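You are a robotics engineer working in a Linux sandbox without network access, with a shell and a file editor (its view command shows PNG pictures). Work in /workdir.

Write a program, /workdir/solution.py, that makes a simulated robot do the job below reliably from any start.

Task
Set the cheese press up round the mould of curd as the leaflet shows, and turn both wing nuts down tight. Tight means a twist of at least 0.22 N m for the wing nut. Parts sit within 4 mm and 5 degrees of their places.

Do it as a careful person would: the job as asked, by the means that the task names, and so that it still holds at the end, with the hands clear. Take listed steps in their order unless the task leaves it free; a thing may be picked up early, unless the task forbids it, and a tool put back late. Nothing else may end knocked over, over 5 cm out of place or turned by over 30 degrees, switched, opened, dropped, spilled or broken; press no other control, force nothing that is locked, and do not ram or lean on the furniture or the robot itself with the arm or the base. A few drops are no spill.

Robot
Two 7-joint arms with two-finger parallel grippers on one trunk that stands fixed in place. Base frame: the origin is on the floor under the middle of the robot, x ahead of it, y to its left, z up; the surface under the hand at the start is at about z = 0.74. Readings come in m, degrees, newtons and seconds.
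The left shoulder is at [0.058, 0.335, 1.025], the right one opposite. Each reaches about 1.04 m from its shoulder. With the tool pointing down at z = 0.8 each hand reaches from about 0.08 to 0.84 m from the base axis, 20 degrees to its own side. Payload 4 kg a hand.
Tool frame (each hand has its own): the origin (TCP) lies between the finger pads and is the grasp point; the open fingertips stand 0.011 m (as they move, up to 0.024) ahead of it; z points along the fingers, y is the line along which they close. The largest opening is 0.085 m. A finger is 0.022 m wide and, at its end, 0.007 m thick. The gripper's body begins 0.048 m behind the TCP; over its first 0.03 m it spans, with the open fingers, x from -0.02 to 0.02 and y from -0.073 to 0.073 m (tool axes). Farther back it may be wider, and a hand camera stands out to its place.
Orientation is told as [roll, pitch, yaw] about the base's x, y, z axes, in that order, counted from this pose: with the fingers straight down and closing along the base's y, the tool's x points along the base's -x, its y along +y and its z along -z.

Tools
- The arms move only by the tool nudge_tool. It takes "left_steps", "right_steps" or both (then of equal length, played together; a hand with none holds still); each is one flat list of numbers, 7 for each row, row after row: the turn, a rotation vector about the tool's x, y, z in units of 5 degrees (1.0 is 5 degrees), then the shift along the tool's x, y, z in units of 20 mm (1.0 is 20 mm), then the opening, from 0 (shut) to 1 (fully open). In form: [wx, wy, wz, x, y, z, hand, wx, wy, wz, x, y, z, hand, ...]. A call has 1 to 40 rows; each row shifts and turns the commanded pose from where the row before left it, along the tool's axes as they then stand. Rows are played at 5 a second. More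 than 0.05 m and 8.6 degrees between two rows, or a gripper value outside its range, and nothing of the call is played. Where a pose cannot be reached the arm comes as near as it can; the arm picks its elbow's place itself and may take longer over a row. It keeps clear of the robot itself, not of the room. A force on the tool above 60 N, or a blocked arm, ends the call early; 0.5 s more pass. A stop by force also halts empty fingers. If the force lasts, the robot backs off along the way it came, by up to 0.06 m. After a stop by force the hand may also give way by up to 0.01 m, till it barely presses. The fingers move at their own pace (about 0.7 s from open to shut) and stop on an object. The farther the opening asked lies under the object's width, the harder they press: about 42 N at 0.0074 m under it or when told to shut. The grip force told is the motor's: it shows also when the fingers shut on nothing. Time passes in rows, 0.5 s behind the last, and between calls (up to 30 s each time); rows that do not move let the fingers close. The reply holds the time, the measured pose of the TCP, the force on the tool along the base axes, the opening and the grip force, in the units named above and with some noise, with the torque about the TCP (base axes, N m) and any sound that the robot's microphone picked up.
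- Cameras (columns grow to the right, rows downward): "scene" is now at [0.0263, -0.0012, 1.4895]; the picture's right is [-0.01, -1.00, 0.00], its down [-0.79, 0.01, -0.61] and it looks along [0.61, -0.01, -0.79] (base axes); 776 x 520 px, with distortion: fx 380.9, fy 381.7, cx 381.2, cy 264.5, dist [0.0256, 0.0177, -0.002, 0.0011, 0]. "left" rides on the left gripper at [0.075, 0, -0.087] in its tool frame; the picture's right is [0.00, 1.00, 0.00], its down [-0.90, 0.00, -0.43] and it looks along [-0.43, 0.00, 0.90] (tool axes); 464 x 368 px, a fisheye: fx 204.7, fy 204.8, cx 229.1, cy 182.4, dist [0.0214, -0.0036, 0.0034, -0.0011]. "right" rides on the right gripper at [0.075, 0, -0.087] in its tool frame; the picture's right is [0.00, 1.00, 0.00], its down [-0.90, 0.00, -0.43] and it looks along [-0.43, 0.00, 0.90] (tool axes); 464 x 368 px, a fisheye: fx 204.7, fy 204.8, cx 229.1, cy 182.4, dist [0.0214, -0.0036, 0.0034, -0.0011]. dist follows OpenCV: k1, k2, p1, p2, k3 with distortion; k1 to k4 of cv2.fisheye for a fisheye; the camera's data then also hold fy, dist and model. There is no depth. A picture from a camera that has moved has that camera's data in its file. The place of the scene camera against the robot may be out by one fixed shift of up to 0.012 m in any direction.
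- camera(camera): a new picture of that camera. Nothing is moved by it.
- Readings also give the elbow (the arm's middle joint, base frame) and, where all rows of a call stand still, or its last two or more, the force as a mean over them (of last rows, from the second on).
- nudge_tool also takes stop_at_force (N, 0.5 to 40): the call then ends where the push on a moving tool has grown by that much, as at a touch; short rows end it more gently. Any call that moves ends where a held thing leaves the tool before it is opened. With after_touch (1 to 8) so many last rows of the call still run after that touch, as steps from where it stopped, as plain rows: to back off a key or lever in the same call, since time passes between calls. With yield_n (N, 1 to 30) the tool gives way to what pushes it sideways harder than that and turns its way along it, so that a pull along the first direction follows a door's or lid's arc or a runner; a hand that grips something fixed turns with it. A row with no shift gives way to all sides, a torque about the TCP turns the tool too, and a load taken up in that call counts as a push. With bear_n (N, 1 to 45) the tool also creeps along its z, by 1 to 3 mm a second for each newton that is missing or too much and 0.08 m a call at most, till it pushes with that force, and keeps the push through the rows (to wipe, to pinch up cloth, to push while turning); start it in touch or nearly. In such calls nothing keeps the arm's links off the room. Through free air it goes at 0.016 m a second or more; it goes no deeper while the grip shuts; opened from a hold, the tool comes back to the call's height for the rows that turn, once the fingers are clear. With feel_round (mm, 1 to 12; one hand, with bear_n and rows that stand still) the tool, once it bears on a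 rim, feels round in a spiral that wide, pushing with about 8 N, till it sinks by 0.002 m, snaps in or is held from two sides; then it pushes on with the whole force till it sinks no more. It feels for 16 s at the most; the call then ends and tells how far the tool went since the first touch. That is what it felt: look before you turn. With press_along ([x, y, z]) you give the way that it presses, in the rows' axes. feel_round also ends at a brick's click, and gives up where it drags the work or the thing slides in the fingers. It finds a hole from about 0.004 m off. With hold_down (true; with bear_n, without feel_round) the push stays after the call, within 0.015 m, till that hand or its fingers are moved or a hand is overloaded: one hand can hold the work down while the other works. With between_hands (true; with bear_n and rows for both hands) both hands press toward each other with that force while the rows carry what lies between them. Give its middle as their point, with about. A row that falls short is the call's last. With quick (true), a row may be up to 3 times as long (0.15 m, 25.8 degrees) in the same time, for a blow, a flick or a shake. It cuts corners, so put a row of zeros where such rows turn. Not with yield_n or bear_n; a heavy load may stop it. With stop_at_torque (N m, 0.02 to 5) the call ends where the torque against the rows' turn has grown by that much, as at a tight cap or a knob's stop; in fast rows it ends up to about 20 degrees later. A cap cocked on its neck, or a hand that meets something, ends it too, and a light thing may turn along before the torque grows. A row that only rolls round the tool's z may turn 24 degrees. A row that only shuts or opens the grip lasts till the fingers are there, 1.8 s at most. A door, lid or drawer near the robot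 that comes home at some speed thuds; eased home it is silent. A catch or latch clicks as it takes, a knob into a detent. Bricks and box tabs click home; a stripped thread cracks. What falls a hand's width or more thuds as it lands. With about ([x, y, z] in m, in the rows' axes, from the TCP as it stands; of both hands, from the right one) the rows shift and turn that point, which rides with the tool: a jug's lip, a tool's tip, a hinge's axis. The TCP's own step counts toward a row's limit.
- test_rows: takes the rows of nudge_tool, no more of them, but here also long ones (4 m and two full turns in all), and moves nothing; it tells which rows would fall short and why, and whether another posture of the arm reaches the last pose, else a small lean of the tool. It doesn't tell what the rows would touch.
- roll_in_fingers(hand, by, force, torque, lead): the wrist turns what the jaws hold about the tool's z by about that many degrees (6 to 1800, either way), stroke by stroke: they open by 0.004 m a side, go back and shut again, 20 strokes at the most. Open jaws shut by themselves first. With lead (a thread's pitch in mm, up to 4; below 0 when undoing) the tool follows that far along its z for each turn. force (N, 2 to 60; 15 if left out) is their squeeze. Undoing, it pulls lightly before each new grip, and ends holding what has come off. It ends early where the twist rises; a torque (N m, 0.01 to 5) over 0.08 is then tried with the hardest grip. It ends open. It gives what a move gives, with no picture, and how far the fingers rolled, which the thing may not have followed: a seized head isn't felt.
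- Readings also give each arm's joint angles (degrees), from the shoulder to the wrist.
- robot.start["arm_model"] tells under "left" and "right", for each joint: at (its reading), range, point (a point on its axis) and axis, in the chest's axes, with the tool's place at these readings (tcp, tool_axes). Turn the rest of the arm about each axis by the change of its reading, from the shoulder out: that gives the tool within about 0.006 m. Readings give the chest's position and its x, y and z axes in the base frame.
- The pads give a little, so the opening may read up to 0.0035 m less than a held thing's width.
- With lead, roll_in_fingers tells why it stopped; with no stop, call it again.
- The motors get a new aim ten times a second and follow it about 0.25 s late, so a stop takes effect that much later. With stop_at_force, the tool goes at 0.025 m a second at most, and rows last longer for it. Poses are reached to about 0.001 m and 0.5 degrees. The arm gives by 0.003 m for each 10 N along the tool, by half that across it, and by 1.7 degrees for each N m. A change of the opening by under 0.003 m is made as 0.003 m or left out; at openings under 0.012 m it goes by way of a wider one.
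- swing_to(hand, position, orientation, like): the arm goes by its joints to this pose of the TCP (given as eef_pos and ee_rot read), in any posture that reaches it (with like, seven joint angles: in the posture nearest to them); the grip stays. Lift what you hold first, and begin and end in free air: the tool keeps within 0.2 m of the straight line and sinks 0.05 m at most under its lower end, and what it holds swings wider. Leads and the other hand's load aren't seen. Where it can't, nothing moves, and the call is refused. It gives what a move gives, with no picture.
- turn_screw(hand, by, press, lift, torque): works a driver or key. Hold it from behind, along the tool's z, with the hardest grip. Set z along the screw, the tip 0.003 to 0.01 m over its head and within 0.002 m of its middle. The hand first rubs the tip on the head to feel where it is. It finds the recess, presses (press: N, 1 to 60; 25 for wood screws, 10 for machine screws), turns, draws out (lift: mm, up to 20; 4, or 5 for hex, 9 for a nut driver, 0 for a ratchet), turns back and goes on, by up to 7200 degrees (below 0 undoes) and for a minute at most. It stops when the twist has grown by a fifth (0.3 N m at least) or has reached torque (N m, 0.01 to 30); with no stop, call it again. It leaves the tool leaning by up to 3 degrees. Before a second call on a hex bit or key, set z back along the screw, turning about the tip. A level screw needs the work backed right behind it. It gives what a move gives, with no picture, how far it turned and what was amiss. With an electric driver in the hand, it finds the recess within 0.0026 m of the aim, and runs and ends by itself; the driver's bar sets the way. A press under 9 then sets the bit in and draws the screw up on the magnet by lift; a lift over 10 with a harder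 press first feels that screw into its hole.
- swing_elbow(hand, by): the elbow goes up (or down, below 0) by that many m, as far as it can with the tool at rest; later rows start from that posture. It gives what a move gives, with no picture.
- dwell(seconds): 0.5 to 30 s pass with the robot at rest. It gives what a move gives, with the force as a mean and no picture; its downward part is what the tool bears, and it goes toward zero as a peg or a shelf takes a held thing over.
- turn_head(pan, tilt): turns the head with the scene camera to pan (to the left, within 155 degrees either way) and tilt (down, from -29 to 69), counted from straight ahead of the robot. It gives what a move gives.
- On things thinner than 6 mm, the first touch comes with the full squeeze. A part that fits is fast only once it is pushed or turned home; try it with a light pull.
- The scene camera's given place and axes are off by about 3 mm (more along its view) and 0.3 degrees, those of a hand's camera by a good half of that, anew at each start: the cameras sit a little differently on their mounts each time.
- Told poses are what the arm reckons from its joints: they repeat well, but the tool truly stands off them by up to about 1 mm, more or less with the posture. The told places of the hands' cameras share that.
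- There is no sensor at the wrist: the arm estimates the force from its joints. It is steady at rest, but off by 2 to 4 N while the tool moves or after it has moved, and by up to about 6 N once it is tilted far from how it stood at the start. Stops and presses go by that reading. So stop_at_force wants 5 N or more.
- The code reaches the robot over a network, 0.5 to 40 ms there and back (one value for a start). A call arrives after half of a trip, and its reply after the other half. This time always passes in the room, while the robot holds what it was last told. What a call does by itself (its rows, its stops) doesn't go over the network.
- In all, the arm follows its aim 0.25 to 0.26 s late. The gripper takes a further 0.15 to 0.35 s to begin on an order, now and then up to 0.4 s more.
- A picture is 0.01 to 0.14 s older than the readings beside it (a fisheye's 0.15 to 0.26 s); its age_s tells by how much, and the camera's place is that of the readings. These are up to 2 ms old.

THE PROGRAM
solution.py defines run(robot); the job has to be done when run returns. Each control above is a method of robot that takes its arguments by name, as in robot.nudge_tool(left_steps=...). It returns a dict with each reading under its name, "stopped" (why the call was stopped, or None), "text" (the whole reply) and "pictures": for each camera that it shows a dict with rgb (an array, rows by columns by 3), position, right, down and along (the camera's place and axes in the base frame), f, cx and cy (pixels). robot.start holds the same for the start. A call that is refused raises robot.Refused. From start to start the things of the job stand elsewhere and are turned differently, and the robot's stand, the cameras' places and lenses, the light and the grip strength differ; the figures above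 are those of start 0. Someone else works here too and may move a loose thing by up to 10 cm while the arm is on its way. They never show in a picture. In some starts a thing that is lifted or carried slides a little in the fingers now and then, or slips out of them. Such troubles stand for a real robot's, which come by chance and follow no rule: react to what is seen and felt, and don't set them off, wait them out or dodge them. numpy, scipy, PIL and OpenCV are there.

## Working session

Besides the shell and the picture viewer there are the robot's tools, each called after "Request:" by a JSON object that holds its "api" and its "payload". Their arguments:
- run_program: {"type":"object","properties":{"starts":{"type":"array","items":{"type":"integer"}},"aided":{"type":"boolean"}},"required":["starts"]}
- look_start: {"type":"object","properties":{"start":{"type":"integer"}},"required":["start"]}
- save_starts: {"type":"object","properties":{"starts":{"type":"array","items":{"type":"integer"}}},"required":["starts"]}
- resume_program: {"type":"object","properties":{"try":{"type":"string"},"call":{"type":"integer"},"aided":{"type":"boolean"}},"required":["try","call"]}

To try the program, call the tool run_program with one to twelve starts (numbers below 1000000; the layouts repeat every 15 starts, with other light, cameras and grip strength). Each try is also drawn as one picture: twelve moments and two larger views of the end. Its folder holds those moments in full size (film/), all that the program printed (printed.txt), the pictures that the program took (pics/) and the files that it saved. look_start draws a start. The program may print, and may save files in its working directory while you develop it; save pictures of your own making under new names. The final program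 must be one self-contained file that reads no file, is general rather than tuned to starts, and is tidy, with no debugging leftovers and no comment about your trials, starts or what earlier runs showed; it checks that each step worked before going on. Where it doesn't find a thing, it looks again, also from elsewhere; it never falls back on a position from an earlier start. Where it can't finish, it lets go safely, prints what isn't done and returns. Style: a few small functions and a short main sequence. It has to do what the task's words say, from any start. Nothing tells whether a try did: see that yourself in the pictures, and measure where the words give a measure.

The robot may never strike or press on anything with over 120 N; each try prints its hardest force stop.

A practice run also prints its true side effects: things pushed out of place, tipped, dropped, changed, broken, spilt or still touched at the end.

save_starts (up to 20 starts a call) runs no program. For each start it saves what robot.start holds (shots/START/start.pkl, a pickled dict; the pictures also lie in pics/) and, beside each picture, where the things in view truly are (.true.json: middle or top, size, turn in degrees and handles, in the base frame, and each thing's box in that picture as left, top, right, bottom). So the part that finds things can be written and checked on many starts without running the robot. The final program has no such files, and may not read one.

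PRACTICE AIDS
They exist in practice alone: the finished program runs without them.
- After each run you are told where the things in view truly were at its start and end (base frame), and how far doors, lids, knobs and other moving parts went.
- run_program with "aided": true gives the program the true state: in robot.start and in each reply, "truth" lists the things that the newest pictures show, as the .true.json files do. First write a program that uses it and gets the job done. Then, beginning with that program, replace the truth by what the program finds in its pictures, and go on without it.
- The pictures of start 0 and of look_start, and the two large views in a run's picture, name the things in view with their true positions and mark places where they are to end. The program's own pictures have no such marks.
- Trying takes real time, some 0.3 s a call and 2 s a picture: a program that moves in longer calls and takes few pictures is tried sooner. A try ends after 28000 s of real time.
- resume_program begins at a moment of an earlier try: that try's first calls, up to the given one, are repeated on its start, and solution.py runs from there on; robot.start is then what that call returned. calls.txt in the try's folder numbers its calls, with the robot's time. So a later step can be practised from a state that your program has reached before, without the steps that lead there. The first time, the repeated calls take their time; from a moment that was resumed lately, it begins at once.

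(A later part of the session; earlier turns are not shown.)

```bash
cd /workdir && cat src/g_work.py src/h_nuts.py; cat src/x_debug.py src/x_lib.py
```

```text
# ---------------------------------------------------------------- moving parts

SEATED = 0.0025         # a part that ends less than this above its seat is home
IN_PLACE = 0.0028


def nearest_spin(part, frame):
    return max(spins(part.frame, part.kind.symmetry), key=lambda spun: spun[:, 0] @ frame[:, 0])


def look_closely(bench, part, kind, arm, tool):
    """Gives the part as seen from a pose near it, unless it has been moved."""
    bench.make_way(arm)
    arm.opening = min(OPEN, part.kind.width + part.kind.gap + 0.02)
    arm.travel(tool)
    seen = bench.find_again(part, kind, arm.look())
    return seen if seen and np.linalg.norm(seen.place - part.place) < 0.012 else None


def look_down(bench, part, kind):
    return look_closely(bench, part, kind, *overlook(bench.arms, part.place, bench.obstacles(part)))


def approach(bench, kind):
    """Brings a hand over a part, and follows the part if it has been moved. Gives it with a plan for it."""
    for _ in range(6):
        part = bench.locate(kind)
        if part.kind is kind:
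            plan = bench.plan(part)
            seen = look_closely(bench, part, kind, plan.arm, hover(plan.source @ plan.hold))
            if seen and seen.kind is kind and nearest_spin(seen, plan.source)[:, 0] @ plan.source[:, 0] > 0.98:
                return seen, replace(plan, source=nearest_spin(seen, plan.source))
            continue
        seen = look_down(bench, part, kind)
        if seen and seen.kind is not kind:
            plan = bench.plan(seen)
            bench.make_way(plan.arm)
            plan.arm.travel(shifted(plan.source @ plan.hold, UP * 0.06))
            return seen, plan
    raise Trouble(f'the {kind.name} is not where it was seen')


def pick_up(bench, plan, frame):
    arm, kind, tool = plan.arm, plan.kind, frame @ plan.hold
    bench.in_hand, arm.opening = plan, kind.width + kind.gap
    arm.move(shifted(tool, UP * 0.035), step=0.015)
    if arm.lower(tool[2, 3]) > 0.003:
        raise Trouble(f'something is in the way beside the {kind.name}')
    if kind.stood is not None:
        arm.settle(tool)
    arm.grip(0)
    if not arm.has(kind):
        let_go(bench)
        raise Trouble(f'the fingers missed the {kind.name}')
    arm.rise(TRAVEL if kind.stood is None else LOW_WAYS[0])


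def let_go(bench):
    plan, bench.in_hand = bench.in_hand, None
    plan.arm.grip(min(OPEN, max(plan.arm.width, plan.kind.width) + 0.010))
    plan.arm.rise()


def set_down(bench, frame):
    """Sets the held part on the table."""
    arm, tool = bench.in_hand.arm, frame @ bench.in_hand.hold
    arm.travel(shifted(tool, UP * 0.03), bench.obstacles())
    arm.lower(tool[2, 3] - 0.001)
    let_go(bench)


def put_back(bench):
    """Empties the hand after trouble."""
    plan = bench.in_hand
    if plan and plan.arm.is_empty():
        let_go(bench)
    elif plan:
        set_down(bench, plan.source)


def sight(bench, plan):
    """Looks at the held part and at its place; gives the tool's pose that brings the one to the other."""
    arm, kind = plan.arm, plan.kind
    view = arm.look()
    if not arm.has(kind):
        raise Trouble(f'the {kind.name} slipped out of the fingers')
    held, _ = fit_held(view, kind, plan.hold)
    view = view.without([Part(kind, held)])
    plan.goal = bench.sight_base(view) @ plan.goal
    tool = plan.goal @ np.linalg.inv(held) @ arm.pose
    if kind.entry == ROD_TIP:
        rod = min(bench.rods(), key=lambda rod: np.linalg.norm(rod.place - view.centre))
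        tip, match = fit(view, ROD.outline, rod.frame, (0.002, 0.002, 0), [0.0007, 0.0007, 0, 0, 0, 0])
        tool = shifted(tool, (tip[:3, 3] - rod.place) * (match > 0.5))
    return tool


def work_in(arm, height, feel):
    """Lowers the held part; where it strikes, may feel round for the rod. Tells whether it is home."""
    short = arm.lower(height)
    for _ in range(4 * feel):
        if short > SEATED:
            arm.feel_round()
            short = arm.lower(height)
    return short <= SEATED


def insert(bench, plan):
    """Brings the held part into its place."""
    arm, kind = plan.arm, plan.kind
    depth = kind.entry - kind.seat
    arm.travel(arm.lifted(lookout(kind, plan.goal, plan.hold)))
    tool = sight(bench, plan)
    for _ in range(4):
        arm.move(lookout(kind, plan.goal, np.linalg.inv(plan.goal) @ tool), step=0.015)
        tool = sight(bench, plan)
        arm.move(shifted(tool, UP * (depth + 0.012)), step=0.015)
        arm.settle(shifted(tool, UP * (depth + 0.005)))
        home = work_in(arm, tool[2, 3] + 0.001, feel=kind.entry == ROD_TIP)
        if not arm.has(kind):
            raise Trouble(f'the {kind.name} slipped out of the fingers')
        if home:
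            return
        arm.move(shifted(arm.aim, UP * (tool[2, 3] + depth + 0.012 - arm.aim[2, 3])), step=0.004)
    raise Trouble(f'the {kind.name} does not go into its place')


def inspect(bench, plan, least):
    """Looks down on the part that was let go; gives its frame."""
    arm, kind = plan.arm, plan.kind
    arm.opening = OPEN
    arm.move(arm.lifted(shifted(arm.aim, (plan.goal[:3, 3] - apply(arm.aim, CAMERA)) * [1, 1, 0])))
    view = arm.look()
    yaws = np.arange(-6, 7) * (5 if kind is NUT else 1) if kind.length else [0]
    frame, match = fit_flat(view, Part(kind, plan.goal), 0.008, yaws)
    if match < least:
        raise Trouble(f'the {kind.name} is not to be seen in its place')
    plan.goal = bench.sight_base(view.without([Part(kind, frame)])) @ plan.goal
    return frame


def deliver(bench, plan):
    """Leaves the held part in its place and gives its frame. One that slips out right above may land there too."""
    least = 0.28
    try:
        insert(bench, plan)
    except Trouble:
        if not plan.arm.is_empty() or np.linalg.norm((plan.goal @ plan.hold - plan.arm.pose)[:2, 3]) > 0.012:
            raise
        least = 0.42
    let_go(bench)
    return inspect(bench, plan, least)


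def mount(bench, plan):
    """Sets the held part on the press; one that is not held in place by a rod is set again if it sits askew."""
    for last in (False, False, True):
        frame = deliver(bench, plan)
        if last or plan.kind.entry == ROD_TIP or np.linalg.norm((frame - plan.goal)[:2, 3]) < IN_PLACE:
            return bench.placed.append(Part(plan.kind, np.linalg.inv(bench.base) @ frame))
        plan.arm.move(plan.arm.lifted(frame @ plan.hold))
        pick_up(bench, plan, frame)


def left_standing(kind, frame):
    """The part that was held on its side and has been set down in this frame."""
    if frame[2, 2] > 0.5:
        return Part(LYING[kind][0], frame)
    return Part(kind, pose([*apply(frame, UP * kind.radius)[:2], TABLE], azimuth_of(frame[:, 1])))


def install(bench, kind):
    """Fetches one part of a kind, stands it up if it lies on its side, and sets it on the press."""
    for _ in range(5):
        part, plan = approach(bench, kind)
        pick_up(bench, plan, plan.source)
        bench.loose.remove(part)
        if part.kind is kind:
            return mount(bench, plan)
        set_down(bench, plan.goal)
        bench.loose.append(left_standing(kind, plan.goal))
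    raise Trouble(f'the {kind.name} does not stay standing')


def persist(step, bench, *arguments):
    """Does a step, and after trouble does it again from empty hands."""
    for left in reversed(range(10)):
        try:
            put_back(bench)
            if bench.stale:
                bench.survey(VANTAGES[left % len(VANTAGES)])
            return step(bench, *arguments)
        except Trouble as trouble:
            if not left:
                raise Lost(trouble) from trouble
            print(f'Trying again: {trouble}.')


# ---------------------------------------------------------------- turning the nuts

FORK = 0.022            # the fingers stand this far apart to drive the wings
PLAY = 39               # degrees by which the wings then lag the hand
STROKE = 180 + PLAY
TIGHT = 0.38            # N m, with room for the error of the arm's estimate
FREE_STROKES = 10       # the thread is free for at least so many half turns


def fork_pose(bench, nut):
    """The arm that turns a nut, and its tool's pose in the middle of a stroke."""
    middle = np.r_[apply(bench.base, [np.sign(nut.place[0]) * ROD_SPAN, 0, 0])[:2], NUT.seat + 0.008]
    choices = []
    for arm in bench.arms:
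        for lean in (0, 3, 6, 8, 10, 12):
            tool = tool_pose(middle, azimuth_of(middle - arm.shoulder), lean) @ pose([0, 0, 0.009 - fingertip(FORK)])
            choices.append((arm.best_posture(tool)[1] + lean ** 2 / 4, arm, tool))
    return min(choices, key=lambda choice: choice[0])[1:]


def turned(tool, since):
    return (azimuth_of((np.linalg.inv(since) @ tool)[:, 0]) + 30) % 360 - 30


def twist(arm, tool):
    """Turns on to a pose and gives the twist on the nut: by how much the hand's torque drops as the fingers open."""
    for _ in range(3):
        if not arm.roll(turned(tool, arm.aim), 1.5):
            break
    arm.rest()
    loaded = arm.moment[2]
    arm.grip(FORK + 0.012)
    arm.rest()
    return loaded - arm.moment[2]


def pull_tight(arm):
    """Turns on by small steps as long as the nut resists; tells whether it is tight."""
    stop = arm.aim
    for further in (1, 2.5, 4, 5.5, 7):
        felt = twist(arm, stop @ pose(yaw=further))
        if felt > TIGHT:
            return True
        arm.roll(-6, 3)
        arm.grip(FORK)
        if further > 1 and felt < 0.13:
            break
    return False


def stroke(arm, start, quick):
    """Turns to the end of a stroke, or until the nut is tight, which it tells."""
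    pace, limit = (15, 0.7) if quick else (1.5, 0.27)
    for _ in range(16):
        left = STROKE - turned(arm.aim, start)
        if left > 1 and arm.roll(min(left, 40 * pace), pace, stop_at_torque=limit) and pull_tight(arm):
            return True
    return False


def turn_nut(bench, nut, quick):
    """Turns a nut quickly along its free thread, or else slowly until it is tight. Gives how far it went."""
    arm, middle = fork_pose(bench, nut)
    bench.make_way(arm)
    arm.opening = 0.055
    arm.travel(shifted(middle, UP * 0.04))
    middle = bench.sight_base(arm.look()) @ middle
    start = middle @ pose(yaw=-STROKE / 2)
    arm.move(shifted(middle, UP * 0.04))
    arm.roll(azimuth_of((np.linalg.inv(start) @ bench.base @ nut.frame)[:, 0]) % 180 - STROKE / 2, 23)
    arm.settle(shifted(arm.aim, -UP * 0.03))
    if arm.lower(middle[2, 3]) > 0.003:
        raise Trouble('the fingers do not get round a wing nut')
    total = 0.0
    for count in range(FREE_STROKES if quick else 20):
        if count:
            arm.roll(-turned(arm.aim, start), 23)
            arm.settle(start)
        arm.grip(FORK)
        begun = turned(arm.aim, start)
        tight = stroke(arm, start, quick)
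        total += turned(arm.aim, start) - begun - PLAY
        arm.grip(0.055)
        if tight:
            break
    nut.frame = pose(nut.place, azimuth_of((np.linalg.inv(bench.base) @ arm.pose @ pose(yaw=-PLAY))[:, 0]))
    arm.rise()
    if not quick and not tight:
        raise Lost('a wing nut does not get tight')
    return total


def tighten(bench):
    """Runs both nuts down, then tightens them in turn until neither gives."""
    nuts = [part for part in bench.placed if part.kind is NUT]
    for nut in nuts:
        persist(turn_nut, bench, nut, True)
    for turn in range(7):
        if persist(turn_nut, bench, nuts[(turn + 1) % 2], False) < 30 and turn:
            return
    raise Lost('the wing nuts keep giving')


def run(robot):
    bench = Bench(robot)
    steps = [kind for kind in ORDER for _ in range(kind.count)]
    try:
        for kind in steps:
            persist(install, bench, kind)
        tighten(bench)
        print('The press is set up and both wing nuts are tight.')
    except (Lost, robot.Refused) as failure:
        undone = [f'placing the {kind.name}' for kind in steps[len(bench.placed):]] + ['tightening the wing nuts']
        print(f'Stopped because {failure}. Not done: {", ".join(undone)}.')
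    finally:
        with suppress(Trouble, robot.Refused):
            put_back(bench)
            bench.make_way()

import time
import inspect as _insp
_look=Arm.look; _fit=fit; _find=find; _install=install; _lower=Arm.lower; _twist=twist; _plan=Bench.plan; _turn=turn_nut; _read=Arm.read; _run=run; _stroke=stroke
S=dict(kind='',truth=[],bench=None,log=[],t=0)
LIMIT=3200
def log(*a): S['log'].append(f"{S['t']:.0f} "+' '.join(map(str,a))); open('log.txt','w').write('\n'.join(S['log'])+'\n')
def read(self,reply):
    S['t']=reply.get('time_s',0)
    if reply.get('truth'): S['last']=reply['truth']
    for l in reply.get('text','').split('\n'):
        if any(w in l.lower() for w in ('thud','crack','click','sound','heard')): log('SOUND',l[:200])
    if reply['stopped'] and 'force on the tool changed' not in reply['stopped'] and 'torque grew' not in reply['stopped'] and 'sank and' not in reply['stopped']: log('STOP',reply['stopped'][:60],reply[self.name+'_eef_pos'])
    r=_read(self,reply)
    if S['t']>LIMIT and not S.get('out'): S['out']=1; raise Lost('DEV TIME LIMIT')
    return r
Arm.read=read
def look(self):
    self.rest(); r=self.robot.camera(camera=self.name); N[0]+=1; fr=_insp.stack()[1]; L=fr.frame.f_locals; b=S['bench']
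    S['truth']=r.get('truth') or []; plan=L.get('plan'); part=L.get('part')
    pickle.dump(dict(pic=r['pictures'][self.name],tool=self.pose,w=self.width,side=self.name,truth=r.get('truth'),mount=self.mount_error,base=b.base,kind=(plan or part) and (plan or part).kind.name,
        hold=plan and plan.hold,goal=plan and plan.goal,source=plan.source if plan else part and part.frame,placed=[(p.kind.name,p.frame) for p in b.placed],loose=[(p.kind.name,p.kind in UPR,p.frame) for p in b.loose]),open(f"v{N[0]:03d}_{S['kind']}_{fr.function}.pkl",'wb'))
    view=View(r['pictures'][self.name],self.pose,self.mount_error); view.hide_hand(self.width); return view
Arm.look=look
def vs_truth(kind,frame):
    if kind is ROD:
        B=[t for t in S['truth'] if t['name']==TN[BASE]]
        if not B: return ''
        B=pose(B[0]['centre'],B[0]['yaw']); d=min((frame[:2,3]-apply(B,[x,0,0])[:2] for x in (ROD_SPAN,-ROD_SPAN)),key=np.linalg.norm); return f'err {np.round(d*1000,1)}'
    L=[t for t in S['truth'] if t['name']==TN[kind]]
    if not L: return ''
    c=apply(frame,[0,0,0.098 if kind is BASE else kind.height/2]); t=min(L,key=lambda t:np.linalg.norm(c-t['centre']))
    return f"err {np.round((c-t['centre'])*1000,1)} truetilt {t['tilt']}{'R' if kind.name=='wing nut' and t['tilt']==90 and t['foot_top_z'][1]>0.7595 else ''}"+(f" yaw {(azimuth_of(frame[:,0])-t['yaw']+90)%180-90:.1f}" if kind.length else '')
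def say_fit(who,view,kind,frame,f,m):
    log(f"   v{N[0]} {who} {kind.name} m {m:.2f} vis {view.shows(kind.outline,f):.2f} moved {np.round((f-frame)[:3,3]*1000,1)} tilt {np.degrees(np.arccos(min(1,f[2,2]))):.1f}",vs_truth(kind,f))
_flat=fit_flat; _held=fit_held
def fit(view,outline,frame,*a,**k):
    f,m=_fit(view,outline,frame,*a,**k)
    if outline is ROD.outline: say_fit('tip',view,ROD,frame,f,m)
    return f,m
def fit_flat(view,part,*a,**k):
    f,m=_flat(view,part,*a,**k); who=_insp.stack()[1].function
    if who!='examine': say_fit(who,view,part.kind,part.frame,f,m)
    return f,m
def fit_held(view,kind,hold):
    f,m=_held(view,kind,hold); say_fit('held',view,kind,view.tool@np.linalg.inv(hold),f,m); return f,m
def find(charts,kind,e=None):
    p=_find(charts,kind,e); log(f'   v{N[0]} find',kind.name,p and f"{'lying' if p.kind in UPR else ''} {p.score:.2f} {np.round(p.place[:2],3)} {vs_truth(p.kind,p.frame) if len(charts)==1 else ''}"); return p
def plan(self,part):
    p=_plan(self,part); a=p.arm; c,d=a.coordinates(p.source@p.hold),a.coordinates(p.goal@p.hold)
    log(f"plan {p.kind.name} {a.name} cost {p.cost:.0f} from {np.round(c[:2],2)} h {c[3]:.0f} tilt {c[4]:.0f} to {np.round(d[:2],2)} h {d[3]:.0f} tilt {d[4]:.0f}"); return p
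Bench.plan=plan
def lower(self,h):
    r=_lower(self,h); log(f'   lower {_insp.stack()[1].function} short {r*1000:.1f} F {self.force} w {self.width} xy {np.round(self.pose[:2,3]*1000,1)}'); return r
Arm.lower=lower
def install(bench,kind):
    S['bench']=bench; S['kind']=kind.name.split()[-1]; _install(bench,kind); log('PLACED',kind.name,np.round(bench.placed[-1].place*1000,1))
def nut_truth(arm):
    L=[t for t in S.get('last',[]) if t['name']=='wing nut']
    if not L: return ''
    t=min(L,key=lambda t:np.linalg.norm(t['centre']-arm.pose[:3,3])); return f"nut {t['centre']} {t['yaw']} hand {azimuth_of(arm.pose[:,0]):.0f}"
def twist(arm,tool):
    w=arm.width; r=_twist(arm,tool); log(f'   twist {r:.2f} w {w}',nut_truth(arm)); return r
_feel=Arm.feel_round
def feel_round(self):
    p=self.pose[:3,3]; _feel(self); log('   feel',np.round((self.pose[:3,3]-p)*1000,1),(self.reply['stopped'] or '')[30:110])
Arm.feel_round=feel_round
def stroke(arm,start,quick):
    r=_stroke(arm,start,quick); log('   stroke',quick,r,f'{turned(arm.aim,start):.0f} F {arm.force}',nut_truth(arm)); return r
def turn_nut(bench,nut,quick):
    a,m=fork_pose(bench,nut); log('turn',a.name,f'lean {np.degrees(np.arccos(-m[2,2])):.0f}')
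    r=_turn(bench,nut,quick); log('turned',quick,round(r)); return r
_passes=Arm.passes
def passes(self,stops,obstacles):
    r=_passes(self,stops,obstacles); log(f'   low way {stops[-1][0][2]-TABLE:.3f} stops {len(stops)} {r}'); return r
Arm.passes=passes
_print=print
def print(*a): log(*a); S['said']=a
def run(robot):
    _run(robot); log('cpu',round(time.process_time())); _print('t',S['t'],*S['said'])

import pickle
np.set_printoptions(precision=4, suppress=True, linewidth=170)
KINDS=[DISH,MOULD,DISC,BLOCK,WOOD_BAR,SPRING,METAL_BAR,COLLAR,NUT]
N=[0]
UPR={w:k for k,v in LYING.items() for w in v}
TN=dict(zip(KINDS+[LYING_NUT,BASE],['whey dish','cheese mould','yellow pressing disc','red pusher block','wooden pressing bar','spring','metal top bar','brass collar','wing nut','wing nut','cheese press base']))
for l,k in UPR.items(): TN[l]=TN[k]
def shot(arm,tag,cam=None,**kw):
    r=arm.robot.camera(camera=cam or arm.name); N[0]+=1
    pickle.dump(dict(pic=r['pictures'][cam or arm.name],tag=tag,tool=arm.pose,w=arm.width,side=arm.name,truth=r.get('truth'),**kw),open(f'v{N[0]:03d}_{tag}.pkl','wb'))
    return r['truth']
def say(a,tag):
    print(tag,a.name,'t',a.reply['time_s'],'p',a.pose[:3,3],'err',np.round((a.pose-a.aim)[:3,3]*1000,1),'F',a.force,'M',a.moment,'w',a.width,'j',np.round(a.joints),(a.reply['stopped'] or '')[:60])
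def to_part(t):
    k=[k for k in KINDS if TN[k]==t['name']]
    if not k: return None
    k=k[0]; c=t['centre']
    if k is NUT and t['tilt']>60: return Part(LYING_NUT,pose([c[0],c[1],t['foot_top_z'][0]],t['yaw']-90))
    return Part(k,pose([c[0],c[1],c[2]-k.height/2],t['yaw']))
def near(truth,name,c):
    L=[t for t in truth if t['name']==name.replace('lying ','')]
    if not L: print('   NOT LISTED',name); return None
    return min(L,key=lambda t:np.linalg.norm(np.array(t['centre'])-c))
def brief(t): return t and (t['name'],t['centre'],t['yaw'],t['tilt'],t['foot_top_z'])
```

```bash
cd /workdir && nproc && cat t10.py && (timeout 560 python t10.py 15 27 2>&1 | tail -30)
```

```text
2
exec(open('dev.py').read())
import sys
from collections import defaultdict

table=(abs(CELLS[...,0]-0.62)<0.2)&(abs(CELLS[...,1])<0.45)
GOOD,BAD,MISS=defaultdict(list),defaultdict(list),defaultdict(list)
def hull(p): return apply(p.frame,p.kind.outline[:,0])
for s in range(int(sys.argv[1]),int(sys.argv[2])):
    fs=sorted(glob.glob(f'runs/015_start{s}/v*.pkl')); T=sum([load(f)['truth'] for f in fs],[])
    P=[]
    for t in T:
        p=Part(BASE,pose([*t['centre'][:2],TABLE],t['yaw'])) if t['name']=='cheese press base' else to_part(t)
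        if p and not any(np.linalg.norm(p.place-q.place)<0.005 for q in P): P.append(p)
    t0=time.time()
    V=[view_of(f)[0] for f in fs]; C=[Chart(v,table,()) for v in V]
    rough=find(C[:1],BASE); base=find(C[1:],BASE); C[0].view.centre+=base.place-rough.place
    C=[Chart(v,table,[base]+[Part(ROD,base.frame@pose([x*ROD_SPAN,0,0])) for x in (1,-1)]) for v in V]
    for kind in ORDER:
        Q=[p for p in P if p.kind.name==kind.name]
        for k in range(kind.count):
            e=find(C,kind)
            if not e: MISS[kind.name].append(s); continue
            q=min(Q,key=lambda q:np.linalg.norm(q.place-e.place)); dd=np.linalg.norm((q.place-e.place)[:2])
            dy=abs((azimuth_of(e.frame[:,0])-azimuth_of(q.frame[:,0])+q.kind.symmetry/2)%q.kind.symmetry-q.kind.symmetry/2) if q.kind.symmetry>15 else 0
            if dd<0.025: GOOD[kind.name].append((e.score,dd*1000,dy if e.kind is q.kind else 999))
            else: MISS[kind.name].append((s,round(e.score,2),tuple(e.place[:2].round(2))))
            for c in C: c.claim(e)
    t1=time.time()-t0
    O=C[0].tall_things(base.frame); im=np.clip(C[0].colours(0),0,255).astype('uint8'); im[C[0].seen==0]//=2
    for x,y,r,z in O: cv2.circle(im,(int((y-C[0].cells[0,0,1])/CELL),int((x-C[0].cells[0,0,0])/CELL)),1,(255,int((z-TABLE)*900),0),-1)
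    Image.fromarray(im[::-1,::-1]).save(f'pics/o{s}.png')
    for kind in ORDER:
        e=find(C,kind)
        if e: BAD[kind.name].append((round(e.score,2),s,tuple(e.place[:2].round(2))))
print('time',t1)
for k in sorted(GOOD):
    X=np.array(GOOD[k]); print(k,len(X),'score',np.percentile(X[:,0],[0,20,50]).round(2),'err',np.percentile(X[:,1],[50,100]).round(0),'yaw',np.percentile(X[:,2],[50,80,100]).round(0),'bad',sorted(BAD[k])[::-1][:3],'miss',MISS[k][:5])
time 19.77790927886963
brass collar 24 score [0.45 0.49 0.52] err [ 2. 14.] yaw [  0.   0. 999.] bad [] miss []
cheese mould 12 score [0.68 0.73 0.75] err [2. 4.] yaw [0. 0. 0.] bad [] miss []
metal bar 12 score [0.55 0.6  0.62] err [ 2. 12.] yaw [0. 0. 1.] bad [(np.float32(0.53), 22, (np.float64(0.63), np.float64(-0.51)))] miss []
pressing disc 12 score [0.62 0.63 0.65] err [2. 6.] yaw [0. 0. 0.] bad [] miss []
pusher block 12 score [0.58 0.59 0.6 ] err [3. 7.] yaw [0. 0. 0.] bad [] miss []
spring 24 score [0.39 0.44 0.47] err [ 3. 22.] yaw [  0.   0. 999.] bad [(np.float32(0.42), 17, (np.float64(0.58), np.float64(-0.39)))] miss []
whey dish 12 score [0.57 0.57 0.59] err [5. 7.] yaw [0. 0. 0.] bad [] miss []
wing nut 24 score [0.56 0.58 0.62] err [2. 9.] yaw [ 1.  2. 16.] bad [] miss []
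wooden bar 12 score [0.59 0.61 0.65] err [2. 7.] yaw [0. 0. 1.] bad [] miss []
```

Request:
{"api": "run_program", "payload": {"starts": [4,10,13,47,3,27,28,29,30,31,32,33], "aided": true}}

```text
start 4: the program ran to its end; ended at 2265 s after 1388 calls; force stops 0; side effects: none; picture: runs/026_start4/film.png
truly, at the start (base frame, m): whey dish middle [0.717, 0.172, 0.75], turned -134.0 degrees; cheese mould middle [0.813, -0.143, 0.77], turned -16.0 degrees; yellow pressing disc middle [0.524, 0.345, 0.755], turned -173.0 degrees; red pusher block middle [0.839, -0.329, 0.758], turned 8.0 degrees; wooden pressing bar middle [0.464, 0.041, 0.749], turned -81.0 degrees; metal top bar middle [0.557, -0.294, 0.745], turned 99.0 degrees; spring middle [0.66, 0.368, 0.756], turned 19.0 degrees; brass collar middle [0.56, 0.134, 0.744], turned 118.0 degrees; spring middle [0.629, -0.237, 0.756], turned -133.0 degrees; brass collar middle [0.64, -0.321, 0.744], turned 34.0 degrees; wing nut middle [0.728, 0.306, 0.748], turned 178.0 degrees; wing nut middle [0.74, -0.251, 0.748], turned -105.0 degrees; cheese press base middle [0.61, -0.05, 0.838], turned -90.0 degrees
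truly, at the end (base frame, m): whey dish middle [0.61, -0.048, 0.78], turned 137.0 degrees; cheese mould middle [0.61, -0.047, 0.803], turned 47.0 degrees; yellow pressing disc middle [0.61, -0.048, 0.822], turned 110.0 degrees; red pusher block middle [0.61, -0.048, 0.835], turned -9.0 degrees; wooden pressing bar middle [0.61, -0.049, 0.862], turned -90.0 degrees; metal top bar middle [0.61, -0.049, 0.908], turned -90.0 degrees; spring middle [0.611, 0.038, 0.887], turned -159.0 degrees; brass collar middle [0.61, -0.137, 0.916], turned -159.0 degrees; spring middle [0.61, -0.136, 0.886], turned 9.0 degrees; brass collar middle [0.611, 0.038, 0.918], turned 61.0 degrees; wing nut middle [0.61, -0.138, 0.932], turned 62.0 degrees; wing nut middle [0.61, 0.038, 0.933], turned -149.0 degrees
t 2265.4 The press is set up and both wing nuts are tight.

start 10: the program ran to its end; ended at 1874 s after 1092 calls; force stops 0; side effects: none; picture: runs/026_start10/film.png
truly, at the start (base frame, m): whey dish middle [0.73, 0.401, 0.75], turned -92.0 degrees; cheese mould middle [0.455, -0.418, 0.77], turned -152.0 degrees; yellow pressing disc middle [0.632, 0.145, 0.755], turned -86.0 degrees; red pusher block middle [0.656, -0.396, 0.758], turned -98.0 degrees; wooden pressing bar middle [0.596, 0.328, 0.749], turned -72.0 degrees; metal top bar middle [0.452, -0.146, 0.745], turned -107.0 degrees; spring middle [0.826, 0.09, 0.756], turned -166.0 degrees; brass collar middle [0.812, -0.049, 0.744], turned 104.0 degrees; spring middle [0.631, -0.311, 0.756], turned -119.0 degrees; brass collar middle [0.724, -0.288, 0.744], turned 120.0 degrees; wing nut middle [0.508, 0.291, 0.748], turned 123.0 degrees; wing nut middle [0.631, -0.227, 0.748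], turned 10.0 degrees; cheese press base middle [0.61, -0.05, 0.838], turned -90.0 degrees
truly, at the end (base frame, m): whey dish middle [0.612, -0.05, 0.779], turned 180.0 degrees; cheese mould middle [0.611, -0.049, 0.803], turned 27.0 degrees; yellow pressing disc middle [0.612, -0.05, 0.822], turned 7.0 degrees; red pusher block middle [0.612, -0.051, 0.835], turned -22.0 degrees; wooden pressing bar middle [0.611, -0.049, 0.862], turned -91.0 degrees; metal top bar middle [0.611, -0.051, 0.908], turned -91.0 degrees; spring middle [0.611, -0.139, 0.886], turned 99.0 degrees; brass collar middle [0.612, 0.039, 0.918], turned -160.0 degrees; spring middle [0.612, 0.039, 0.887], turned -90.0 degrees; brass collar middle [0.61, -0.137, 0.916], turned 150.0 degrees; wing nut middle [0.61, -0.138, 0.932], turned 37.0 degrees; wing nut middle [0.611, 0.038, 0.933], turned 90.0 degrees
truly, parts that move: goods wagon rear wheel turns from 0 (shut) to 360 (open) degrees: -0 at the start, -0 to -0 on the way, -0 at the end; milk wagon rear wheel turns from 0 (shut) to 360 (open) degrees: -0 at the start, -0 to -0 on the way, -0 at the end
t 1874.1 The press is set up and both wing nuts are tight.

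start 13: the program ran to its end; ended at 1730 s after 974 calls; force stops 0; side effects: none; picture: runs/026_start13/film.png
truly, at the start (base frame, m): whey dish middle [0.516, 0.112, 0.75], turned -18.0 degrees; cheese mould middle [0.742, -0.503, 0.77], turned 121.0 degrees; yellow pressing disc middle [0.411, 0.287, 0.755], turned -74.0 degrees; red pusher block middle [0.838, -0.16, 0.758], turned -119.0 degrees; wooden pressing bar middle [0.369, 0.017, 0.749], turned -72.0 degrees; metal top bar middle [0.401, -0.286, 0.745], turned -99.0 degrees; spring middle [0.69, 0.271, 0.756], turned -66.0 degrees; brass collar middle [0.726, -0.052, 0.744], turned -59.0 degrees; spring middle [0.533, -0.531, 0.756], turned 119.0 degrees; brass collar middle [0.62, -0.437, 0.744], turned 96.0 degrees; wing nut middle [0.535, 0.256, 0.748], turned -95.0 degrees; wing nut middle [0.603, -0.508, 0.748], turned 172.0 degrees; cheese press base middle [0.56, -0.1, 0.838], turned -90.0 degrees; leaflet middle [0.892, 0.162, 0.873], turned -86.0 degrees
truly, at the end (base frame, m): whey dish middle [0.559, -0.098, 0.78], turned -17.0 degrees; cheese mould middle [0.56, -0.098, 0.803], turned -147.0 degrees; yellow pressing disc middle [0.559, -0.099, 0.822], turned -166.0 degrees; red pusher block middle [0.56, -0.099, 0.835], turned -119.0 degrees; wooden pressing bar middle [0.559, -0.1, 0.862], turned -91.0 degrees; metal top bar middle [0.559, -0.101, 0.908], turned 89.0 degrees; spring middle [0.562, -0.012, 0.887], turned 131.0 degrees; brass collar middle [0.558, -0.188, 0.917], turned -33.0 degrees; spring middle [0.559, -0.188, 0.886], turned -59.0 degrees; brass collar middle [0.561, -0.012, 0.918], turned -95.0 degrees; wing nut middle [0.56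, -0.012, 0.933], turned 61.0 degrees; wing nut middle [0.558, -0.188, 0.932], turned 172.0 degrees
t 1730.1 The press is set up and both wing nuts are tight.

start 47: the program ran to its end; ended at 1969 s after 1038 calls; force stops 0; side effects: none; picture: runs/026_start47/film.png
truly, at the start (base frame, m): whey dish middle [0.661, 0.174, 0.75], turned 79.0 degrees; cheese mould middle [0.812, -0.476, 0.77], turned -138.0 degrees; yellow pressing disc middle [0.516, 0.145, 0.755], turned -86.0 degrees; red pusher block middle [0.614, -0.226, 0.758], turned -48.0 degrees; wooden pressing bar middle [0.421, 0.143, 0.749], turned -84.0 degrees; metal top bar middle [0.444, -0.121, 0.745], turned -90.0 degrees; spring middle [0.681, 0.332, 0.756], turned 10.0 degrees; brass collar middle [0.437, 0.352, 0.744], turned 36.0 degrees; spring middle [0.58, -0.386, 0.756], turned 158.0 degrees; brass collar middle [0.554, -0.251, 0.744], turned 175.0 degrees; wing nut middle [0.792, 0.191, 0.748], turned -33.0 degrees; wing nut middle [0.618, -0.52, 0.748], turned 176.0 degrees; cheese press base middle [0.61, -0.05, 0.838], turned -90.0 degrees
truly, at the end (base frame, m): whey dish middle [0.611, -0.048, 0.779], turned -54.0 degrees; cheese mould middle [0.61, -0.048, 0.803], turned -48.0 degrees; yellow pressing disc middle [0.61, -0.047, 0.822], turned -82.0 degrees; red pusher block middle [0.609, -0.046, 0.835], turned -124.0 degrees; wooden pressing bar middle [0.611, -0.049, 0.862], turned -90.0 degrees; metal top bar middle [0.611, -0.049, 0.908], turned -91.0 degrees; spring middle [0.612, 0.038, 0.887], turned -165.0 degrees; brass collar middle [0.61, -0.137, 0.916], turned -136.0 degrees; spring middle [0.609, -0.136, 0.886], turned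 -38.0 degrees; brass collar middle [0.612, 0.038, 0.918], turned -35.0 degrees; wing nut middle [0.61, -0.138, 0.932], turned 72.0 degrees; wing nut middle [0.611, 0.038, 0.933], turned 83.0 degrees
t 1969.0 The press is set up and both wing nuts are tight.

start 3: the program ran to its end; ended at 1960 s after 1057 calls; force stops 0; side effects: none; picture: runs/026_start3/film.png
truly, at the start (base frame, m): whey dish middle [0.684, 0.205, 0.75], turned -100.0 degrees; cheese mould middle [0.691, -0.277, 0.77], turned 119.0 degrees; yellow pressing disc middle [0.521, 0.328, 0.755], turned 79.0 degrees; red pusher block middle [0.811, -0.303, 0.758], turned -19.0 degrees; wooden pressing bar middle [0.416, 0.238, 0.749], turned -103.0 degrees; metal top bar middle [0.438, -0.277, 0.745], turned 79.0 degrees; spring middle [0.54, 0.245, 0.756], turned -116.0 degrees; brass collar middle [0.705, 0.354, 0.744], turned -4.0 degrees; spring middle [0.41, 0.002, 0.756], turned 118.0 degrees; brass collar middle [0.547, -0.179, 0.744], turned 79.0 degrees; wing nut middle [0.623, 0.416, 0.748], turned 96.0 degrees; wing nut middle [0.838, -0.042, 0.748], turned 41.0 degrees; cheese press base middle [0.61, 0.0, 0.838], turned -90.0 degrees
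truly, at the end (base frame, m): whey dish middle [0.61, 0.001, 0.78], turned 112.0 degrees; cheese mould middle [0.61, 0.001, 0.803], turned 134.0 degrees; yellow pressing disc middle [0.611, 0.002, 0.822], turned 4.0 degrees; red pusher block middle [0.612, 0.002, 0.835], turned -45.0 degrees; wooden pressing bar middle [0.61, 0.001, 0.862], turned 90.0 degrees; metal top bar middle [0.611, 0.0, 0.908], turned -90.0 degrees; spring middle [0.61, 0.087, 0.887], turned 77.0 degrees; brass collar middle [0.611, -0.088, 0.917], turned -173.0 degrees; spring middle [0.609, -0.088, 0.886], turned -126.0 degrees; brass collar middle [0.611, 0.088, 0.918], turned 81.0 degrees; wing nut middle [0.611, 0.088, 0.933], turned 61.0 degrees; wing nut middle [0.61, -0.088, 0.932], turned 160.0 degrees
t 1960.4 The press is set up and both wing nuts are tight.

start 27: the program ran to its end; ended at 1489 s after 826 calls; force stops 0; side effects: none; picture: runs/026_start27/film.png
truly, at the start (base frame, m): whey dish middle [0.777, 0.31, 0.75], turned -61.0 degrees; cheese mould middle [0.811, -0.19, 0.77], turned -80.0 degrees; yellow pressing disc middle [0.606, 0.28, 0.755], turned -84.0 degrees; red pusher block middle [0.521, -0.222, 0.758], turned 33.0 degrees; wooden pressing bar middle [0.504, 0.222, 0.749], turned -87.0 degrees; metal top bar middle [0.515, -0.052, 0.745], turned -84.0 degrees; spring middle [0.576, 0.124, 0.756], turned 47.0 degrees; brass collar middle [0.794, 0.481, 0.744], turned -180.0 degrees; spring middle [0.598, -0.109, 0.756], turned 139.0 degrees; brass collar middle [0.624, -0.287, 0.744], turned -12.0 degrees; wing nut middle [0.612, 0.423, 0.748], turned 55.0 degrees; wing nut middle [0.513, -0.366, 0.748], turned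 77.0 degrees; cheese press base middle [0.71, 0.05, 0.838], turned -90.0 degrees
truly, at the end (base frame, m): whey dish middle [0.711, 0.049, 0.78], turned -153.0 degrees; cheese mould middle [0.71, 0.05, 0.804], turned -3.0 degrees; yellow pressing disc middle [0.711, 0.049, 0.823], turned -144.0 degrees; red pusher block middle [0.711, 0.048, 0.836], turned 99.0 degrees; wooden pressing bar middle [0.71, 0.049, 0.863], turned -90.0 degrees; metal top bar middle [0.71, 0.05, 0.909], turned -90.0 degrees; spring middle [0.71, -0.039, 0.888], turned -78.0 degrees; brass collar middle [0.711, -0.039, 0.918], turned -2.0 degrees; spring middle [0.71, 0.137, 0.888], turned 84.0 degrees; brass collar middle [0.711, 0.137, 0.918], turned 77.0 degrees; wing nut middle [0.896, 0.277, 0.751], turned -117.0 degrees; wing nut middle [0.71, -0.038, 0.941], turned 35.0 degrees
t 1488.8 Stopped because the fingers missed the wing nut. Not done: placing the wing nut, tightening the wing nuts.

start 28: the program ran to its end; ended at 1860 s after 1046 calls; force stops 0; side effects: none; picture: runs/026_start28/film.png
truly, at the start (base frame, m): whey dish middle [0.516, 0.112, 0.75], turned -18.0 degrees; cheese mould middle [0.742, -0.503, 0.77], turned 121.0 degrees; yellow pressing disc middle [0.411, 0.287, 0.755], turned -74.0 degrees; red pusher block middle [0.838, -0.16, 0.758], turned -119.0 degrees; wooden pressing bar middle [0.369, 0.017, 0.749], turned -72.0 degrees; metal top bar middle [0.401, -0.286, 0.745], turned -99.0 degrees; spring middle [0.69, 0.271, 0.756], turned -66.0 degrees; brass collar middle [0.726, -0.051, 0.744], turned -59.0 degrees; spring middle [0.533, -0.531, 0.756], turned 119.0 degrees; brass collar middle [0.62, -0.436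, 0.744], turned 97.0 degrees; wing nut middle [0.535, 0.256, 0.748], turned -95.0 degrees; wing nut middle [0.603, -0.508, 0.748], turned 172.0 degrees; cheese press base middle [0.56, -0.1, 0.838], turned -90.0 degrees
truly, at the end (base frame, m): whey dish middle [0.561, -0.099, 0.78], turned 10.0 degrees; cheese mould middle [0.56, -0.1, 0.803], turned -146.0 degrees; yellow pressing disc middle [0.561, -0.099, 0.822], turned -164.0 degrees; red pusher block middle [0.561, -0.099, 0.835], turned -119.0 degrees; wooden pressing bar middle [0.561, -0.099, 0.862], turned -91.0 degrees; metal top bar middle [0.561, -0.1, 0.908], turned 90.0 degrees; spring middle [0.561, -0.012, 0.887], turned 131.0 degrees; brass collar middle [0.562, -0.012, 0.918], turned 178.0 degrees; spring middle [0.56, -0.188, 0.886], turned -61.0 degrees; brass collar middle [0.561, -0.187, 0.917], turned -101.0 degrees; wing nut middle [0.561, -0.012, 0.933], turned 61.0 degrees; wing nut middle [0.56, -0.188, 0.932], turned 180.0 degrees
t 1860.3 The press is set up and both wing nuts are tight.

start 29: the program ran to its end; ended at 1661 s after 915 calls; force stops 0; side effects: none; picture: runs/026_start29/film.png
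truly, at the start (base frame, m): whey dish middle [0.724, 0.225, 0.75], turned -104.0 degrees; cheese mould middle [0.761, -0.391, 0.77], turned 120.0 degrees; yellow pressing disc middle [0.547, 0.333, 0.755], turned 21.0 degrees; red pusher block middle [0.836, -0.069, 0.758], turned -164.0 degrees; wooden pressing bar middle [0.468, 0.096, 0.749], turned -86.0 degrees; metal top bar middle [0.561, -0.283, 0.745], turned 146.0 degrees; spring middle [0.524, 0.173, 0.756], turned 91.0 degrees; brass collar middle [0.651, 0.469, 0.744], turned 28.0 degrees; spring middle [0.646, -0.392, 0.756], turned 58.0 degrees; brass collar middle [0.534, -0.059, 0.744], turned 113.0 degrees; wing nut middle [0.687, 0.404, 0.748], turned -82.0 degrees; wing nut middle [0.467, -0.107, 0.748], turned -13.0 degrees; cheese press base middle [0.66, 0.0, 0.838], turned -90.0 degrees
truly, at the end (base frame, m): whey dish middle [0.656, 0.002, 0.779], turned 164.0 degrees; cheese mould middle [0.657, 0.003, 0.803], turned -149.0 degrees; yellow pressing disc middle [0.658, 0.003, 0.822], turned -54.0 degrees; red pusher block middle [0.658, 0.004, 0.835], turned -165.0 degrees; wooden pressing bar middle [0.657, 0.003, 0.862], turned -91.0 degrees; metal top bar middle [0.658, 0.002, 0.908], turned -91.0 degrees; spring middle [0.66, 0.09, 0.887], turned 75.0 degrees; brass collar middle [0.659, 0.09, 0.918], turned -151.0 degrees; spring middle [0.656, -0.087, 0.886], turned -137.0 degrees; brass collar middle [0.657, -0.086, 0.917], turned 6.0 degrees; wing nut middle [0.656, -0.086, 0.932], turned 156.0 degrees; wing nut middle [0.658, 0.09, 0.933], turned 179.0 degrees
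t 1661.4 The press is set up and both wing nuts are tight.

start 30: the program ran to its end; ended at 1550 s after 846 calls; force stops 0; side effects: none; picture: runs/026_start30/film.png
truly, at the start (base frame, m): whey dish middle [0.64, 0.204, 0.75], turned 88.0 degrees; cheese mould middle [0.749, -0.221, 0.77], turned -160.0 degrees; yellow pressing disc middle [0.461, 0.346, 0.755], turned -84.0 degrees; red pusher block middle [0.783, -0.086, 0.758], turned 134.0 degrees; wooden pressing bar middle [0.432, 0.169, 0.749], turned -89.0 degrees; metal top bar middle [0.478, -0.106, 0.745], turned -92.0 degrees; spring middle [0.747, 0.24, 0.756], turned 60.0 degrees; brass collar middle [0.636, 0.324, 0.744], turned -44.0 degrees; spring middle [0.768, -0.434, 0.756], turned 33.0 degrees; brass collar middle [0.544, -0.189, 0.744], turned -26.0 degrees; wing nut middle [0.733, 0.324, 0.748], turned -125.0 degrees; wing nut middle [0.586, -0.414, 0.748], turned 43.0 degrees; cheese press base middle [0.61, 0.0, 0.838], turned -90.0 degrees; leaflet middle [0.901, 0.289, 0.873], turned -86.0 degrees
truly, at the end (base frame, m): whey dish middle [0.61, 0.0, 0.779], turned -74.0 degrees; cheese mould middle [0.61, 0.0, 0.803], turned -70.0 degrees; yellow pressing disc middle [0.61, 0.001, 0.822], turned -173.0 degrees; red pusher block middle [0.609, 0.001, 0.835], turned 134.0 degrees; wooden pressing bar middle [0.61, 0.001, 0.862], turned -90.0 degrees; metal top bar middle [0.611, 0.001, 0.908], turned -90.0 degrees; spring middle [0.61, -0.087, 0.886], turned -72.0 degrees; brass collar middle [0.61, -0.088, 0.917], turned 146.0 degrees; spring middle [0.612, 0.089, 0.887], turned -163.0 degrees; brass collar middle [0.611, 0.089, 0.918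], turned -26.0 degrees; wing nut middle [0.61, -0.088, 0.932], turned -56.0 degrees; wing nut middle [0.61, 0.088, 0.933], turned 3.0 degrees
t 1549.6 The press is set up and both wing nuts are tight.

start 31: the program ran to its end; ended at 1554 s after 805 calls; force stops 0; side effects: none; picture: runs/026_start31/film.png
truly, at the start (base frame, m): whey dish middle [0.68, 0.248, 0.75], turned -96.0 degrees; cheese mould middle [0.536, -0.421, 0.77], turned 97.0 degrees; yellow pressing disc middle [0.534, 0.213, 0.755], turned -87.0 degrees; red pusher block middle [0.475, 0.108, 0.758], turned 143.0 degrees; wooden pressing bar middle [0.416, 0.268, 0.749], turned 101.0 degrees; metal top bar middle [0.576, -0.25, 0.745], turned 31.0 degrees; spring middle [0.583, 0.342, 0.756], turned 96.0 degrees; brass collar middle [0.729, 0.369, 0.744], turned 63.0 degrees; spring middle [0.852, -0.248, 0.756], turned 172.0 degrees; brass collar middle [0.713, -0.175, 0.744], turned -139.0 degrees; wing nut middle [0.662, 0.353, 0.748], turned 155.0 degrees; wing nut middle [0.64, -0.435, 0.748], turned -61.0 degrees; cheese press base middle [0.61, 0.0, 0.838], turned -90.0 degrees
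truly, at the end (base frame, m): whey dish middle [0.611, 0.001, 0.779], turned 115.0 degrees; cheese mould middle [0.61, 0.001, 0.803], turned -82.0 degrees; yellow pressing disc middle [0.611, 0.002, 0.822], turned -147.0 degrees; red pusher block middle [0.61, 0.002, 0.835], turned 171.0 degrees; wooden pressing bar middle [0.61, 0.0, 0.862], turned -91.0 degrees; metal top bar middle [0.611, 0.001, 0.908], turned 89.0 degrees; spring middle [0.612, 0.088, 0.887], turned -70.0 degrees; brass collar middle [0.612, 0.088, 0.918], turned -88.0 degrees; spring middle [0.61, -0.088, 0.886], turned -97.0 degrees; brass collar middle [0.61, -0.087, 0.917], turned -113.0 degrees; wing nut middle [0.609, -0.088, 0.932], turned 76.0 degrees; wing nut middle [0.611, 0.088, 0.933], turned 2.0 degrees
t 1554.4 The press is set up and both wing nuts are tight.

start 32: the program ran to its end; ended at 1650 s after 889 calls; force stops 0; side effects: none; picture: runs/026_start32/film.png
truly, at the start (base frame, m): whey dish middle [0.661, 0.174, 0.75], turned 79.0 degrees; cheese mould middle [0.812, -0.476, 0.77], turned -138.0 degrees; yellow pressing disc middle [0.516, 0.145, 0.755], turned -86.0 degrees; red pusher block middle [0.614, -0.226, 0.758], turned -48.0 degrees; wooden pressing bar middle [0.421, 0.143, 0.749], turned -84.0 degrees; metal top bar middle [0.444, -0.121, 0.745], turned -90.0 degrees; spring middle [0.681, 0.332, 0.756], turned 10.0 degrees; brass collar middle [0.437, 0.352, 0.744], turned 36.0 degrees; spring middle [0.58, -0.386, 0.756], turned 158.0 degrees; brass collar middle [0.554, -0.251, 0.744], turned 175.0 degrees; wing nut middle [0.792, 0.191, 0.748], turned -33.0 degrees; wing nut middle [0.618, -0.52, 0.748], turned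 176.0 degrees; cheese press base middle [0.61, -0.05, 0.838], turned -90.0 degrees
truly, at the end (base frame, m): whey dish middle [0.61, -0.05, 0.78], turned -54.0 degrees; cheese mould middle [0.608, -0.05, 0.803], turned -48.0 degrees; yellow pressing disc middle [0.609, -0.05, 0.822], turned -87.0 degrees; red pusher block middle [0.609, -0.051, 0.835], turned -124.0 degrees; wooden pressing bar middle [0.61, -0.05, 0.862], turned -91.0 degrees; metal top bar middle [0.61, -0.049, 0.908], turned -91.0 degrees; spring middle [0.608, -0.138, 0.886], turned -140.0 degrees; brass collar middle [0.609, -0.138, 0.917], turned -132.0 degrees; spring middle [0.611, 0.037, 0.887], turned -54.0 degrees; brass collar middle [0.611, 0.039, 0.918], turned -33.0 degrees; wing nut middle [0.61, 0.038, 0.933], turned -120.0 degrees; wing nut middle [0.609, -0.138, 0.932], turned 178.0 degrees
t 1650.2 The press is set up and both wing nuts are tight.

start 33: the program ran to its end; ended at 1666 s after 869 calls; force stops 0; side effects: none; picture: runs/026_start33/film.png
truly, at the start (base frame, m): whey dish middle [0.684, 0.205, 0.75], turned -100.0 degrees; cheese mould middle [0.691, -0.277, 0.77], turned 119.0 degrees; yellow pressing disc middle [0.521, 0.328, 0.755], turned 79.0 degrees; red pusher block middle [0.811, -0.303, 0.758], turned -19.0 degrees; wooden pressing bar middle [0.416, 0.238, 0.749], turned -103.0 degrees; metal top bar middle [0.438, -0.277, 0.745], turned 79.0 degrees; spring middle [0.54, 0.245, 0.756], turned -116.0 degrees; brass collar middle [0.705, 0.354, 0.744], turned -4.0 degrees; spring middle [0.41, 0.002, 0.756], turned 118.0 degrees; brass collar middle [0.547, -0.179, 0.744], turned 79.0 degrees; wing nut middle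 [0.623, 0.416, 0.748], turned 96.0 degrees; wing nut middle [0.838, -0.042, 0.748], turned 41.0 degrees; cheese press base middle [0.61, 0.0, 0.838], turned -90.0 degrees
truly, at the end (base frame, m): whey dish middle [0.607, 0.0, 0.78], turned 110.0 degrees; cheese mould middle [0.608, -0.001, 0.803], turned -150.0 degrees; yellow pressing disc middle [0.609, 0.0, 0.822], turned 3.0 degrees; red pusher block middle [0.609, 0.001, 0.835], turned -47.0 degrees; wooden pressing bar middle [0.608, 0.0, 0.862], turned 88.0 degrees; metal top bar middle [0.608, -0.001, 0.908], turned -92.0 degrees; spring middle [0.606, -0.087, 0.886], turned 74.0 degrees; brass collar middle [0.605, -0.089, 0.917], turned 179.0 degrees; spring middle [0.61, 0.086, 0.887], turned 10.0 degrees; brass collar middle [0.611, 0.087, 0.918], turned 81.0 degrees; wing nut middle [0.61, 0.087, 0.933], turned 58.0 degrees; wing nut middle [0.605, -0.089, 0.932], turned -168.0 degrees
t 1665.5 The press is set up and both wing nuts are tight.
```

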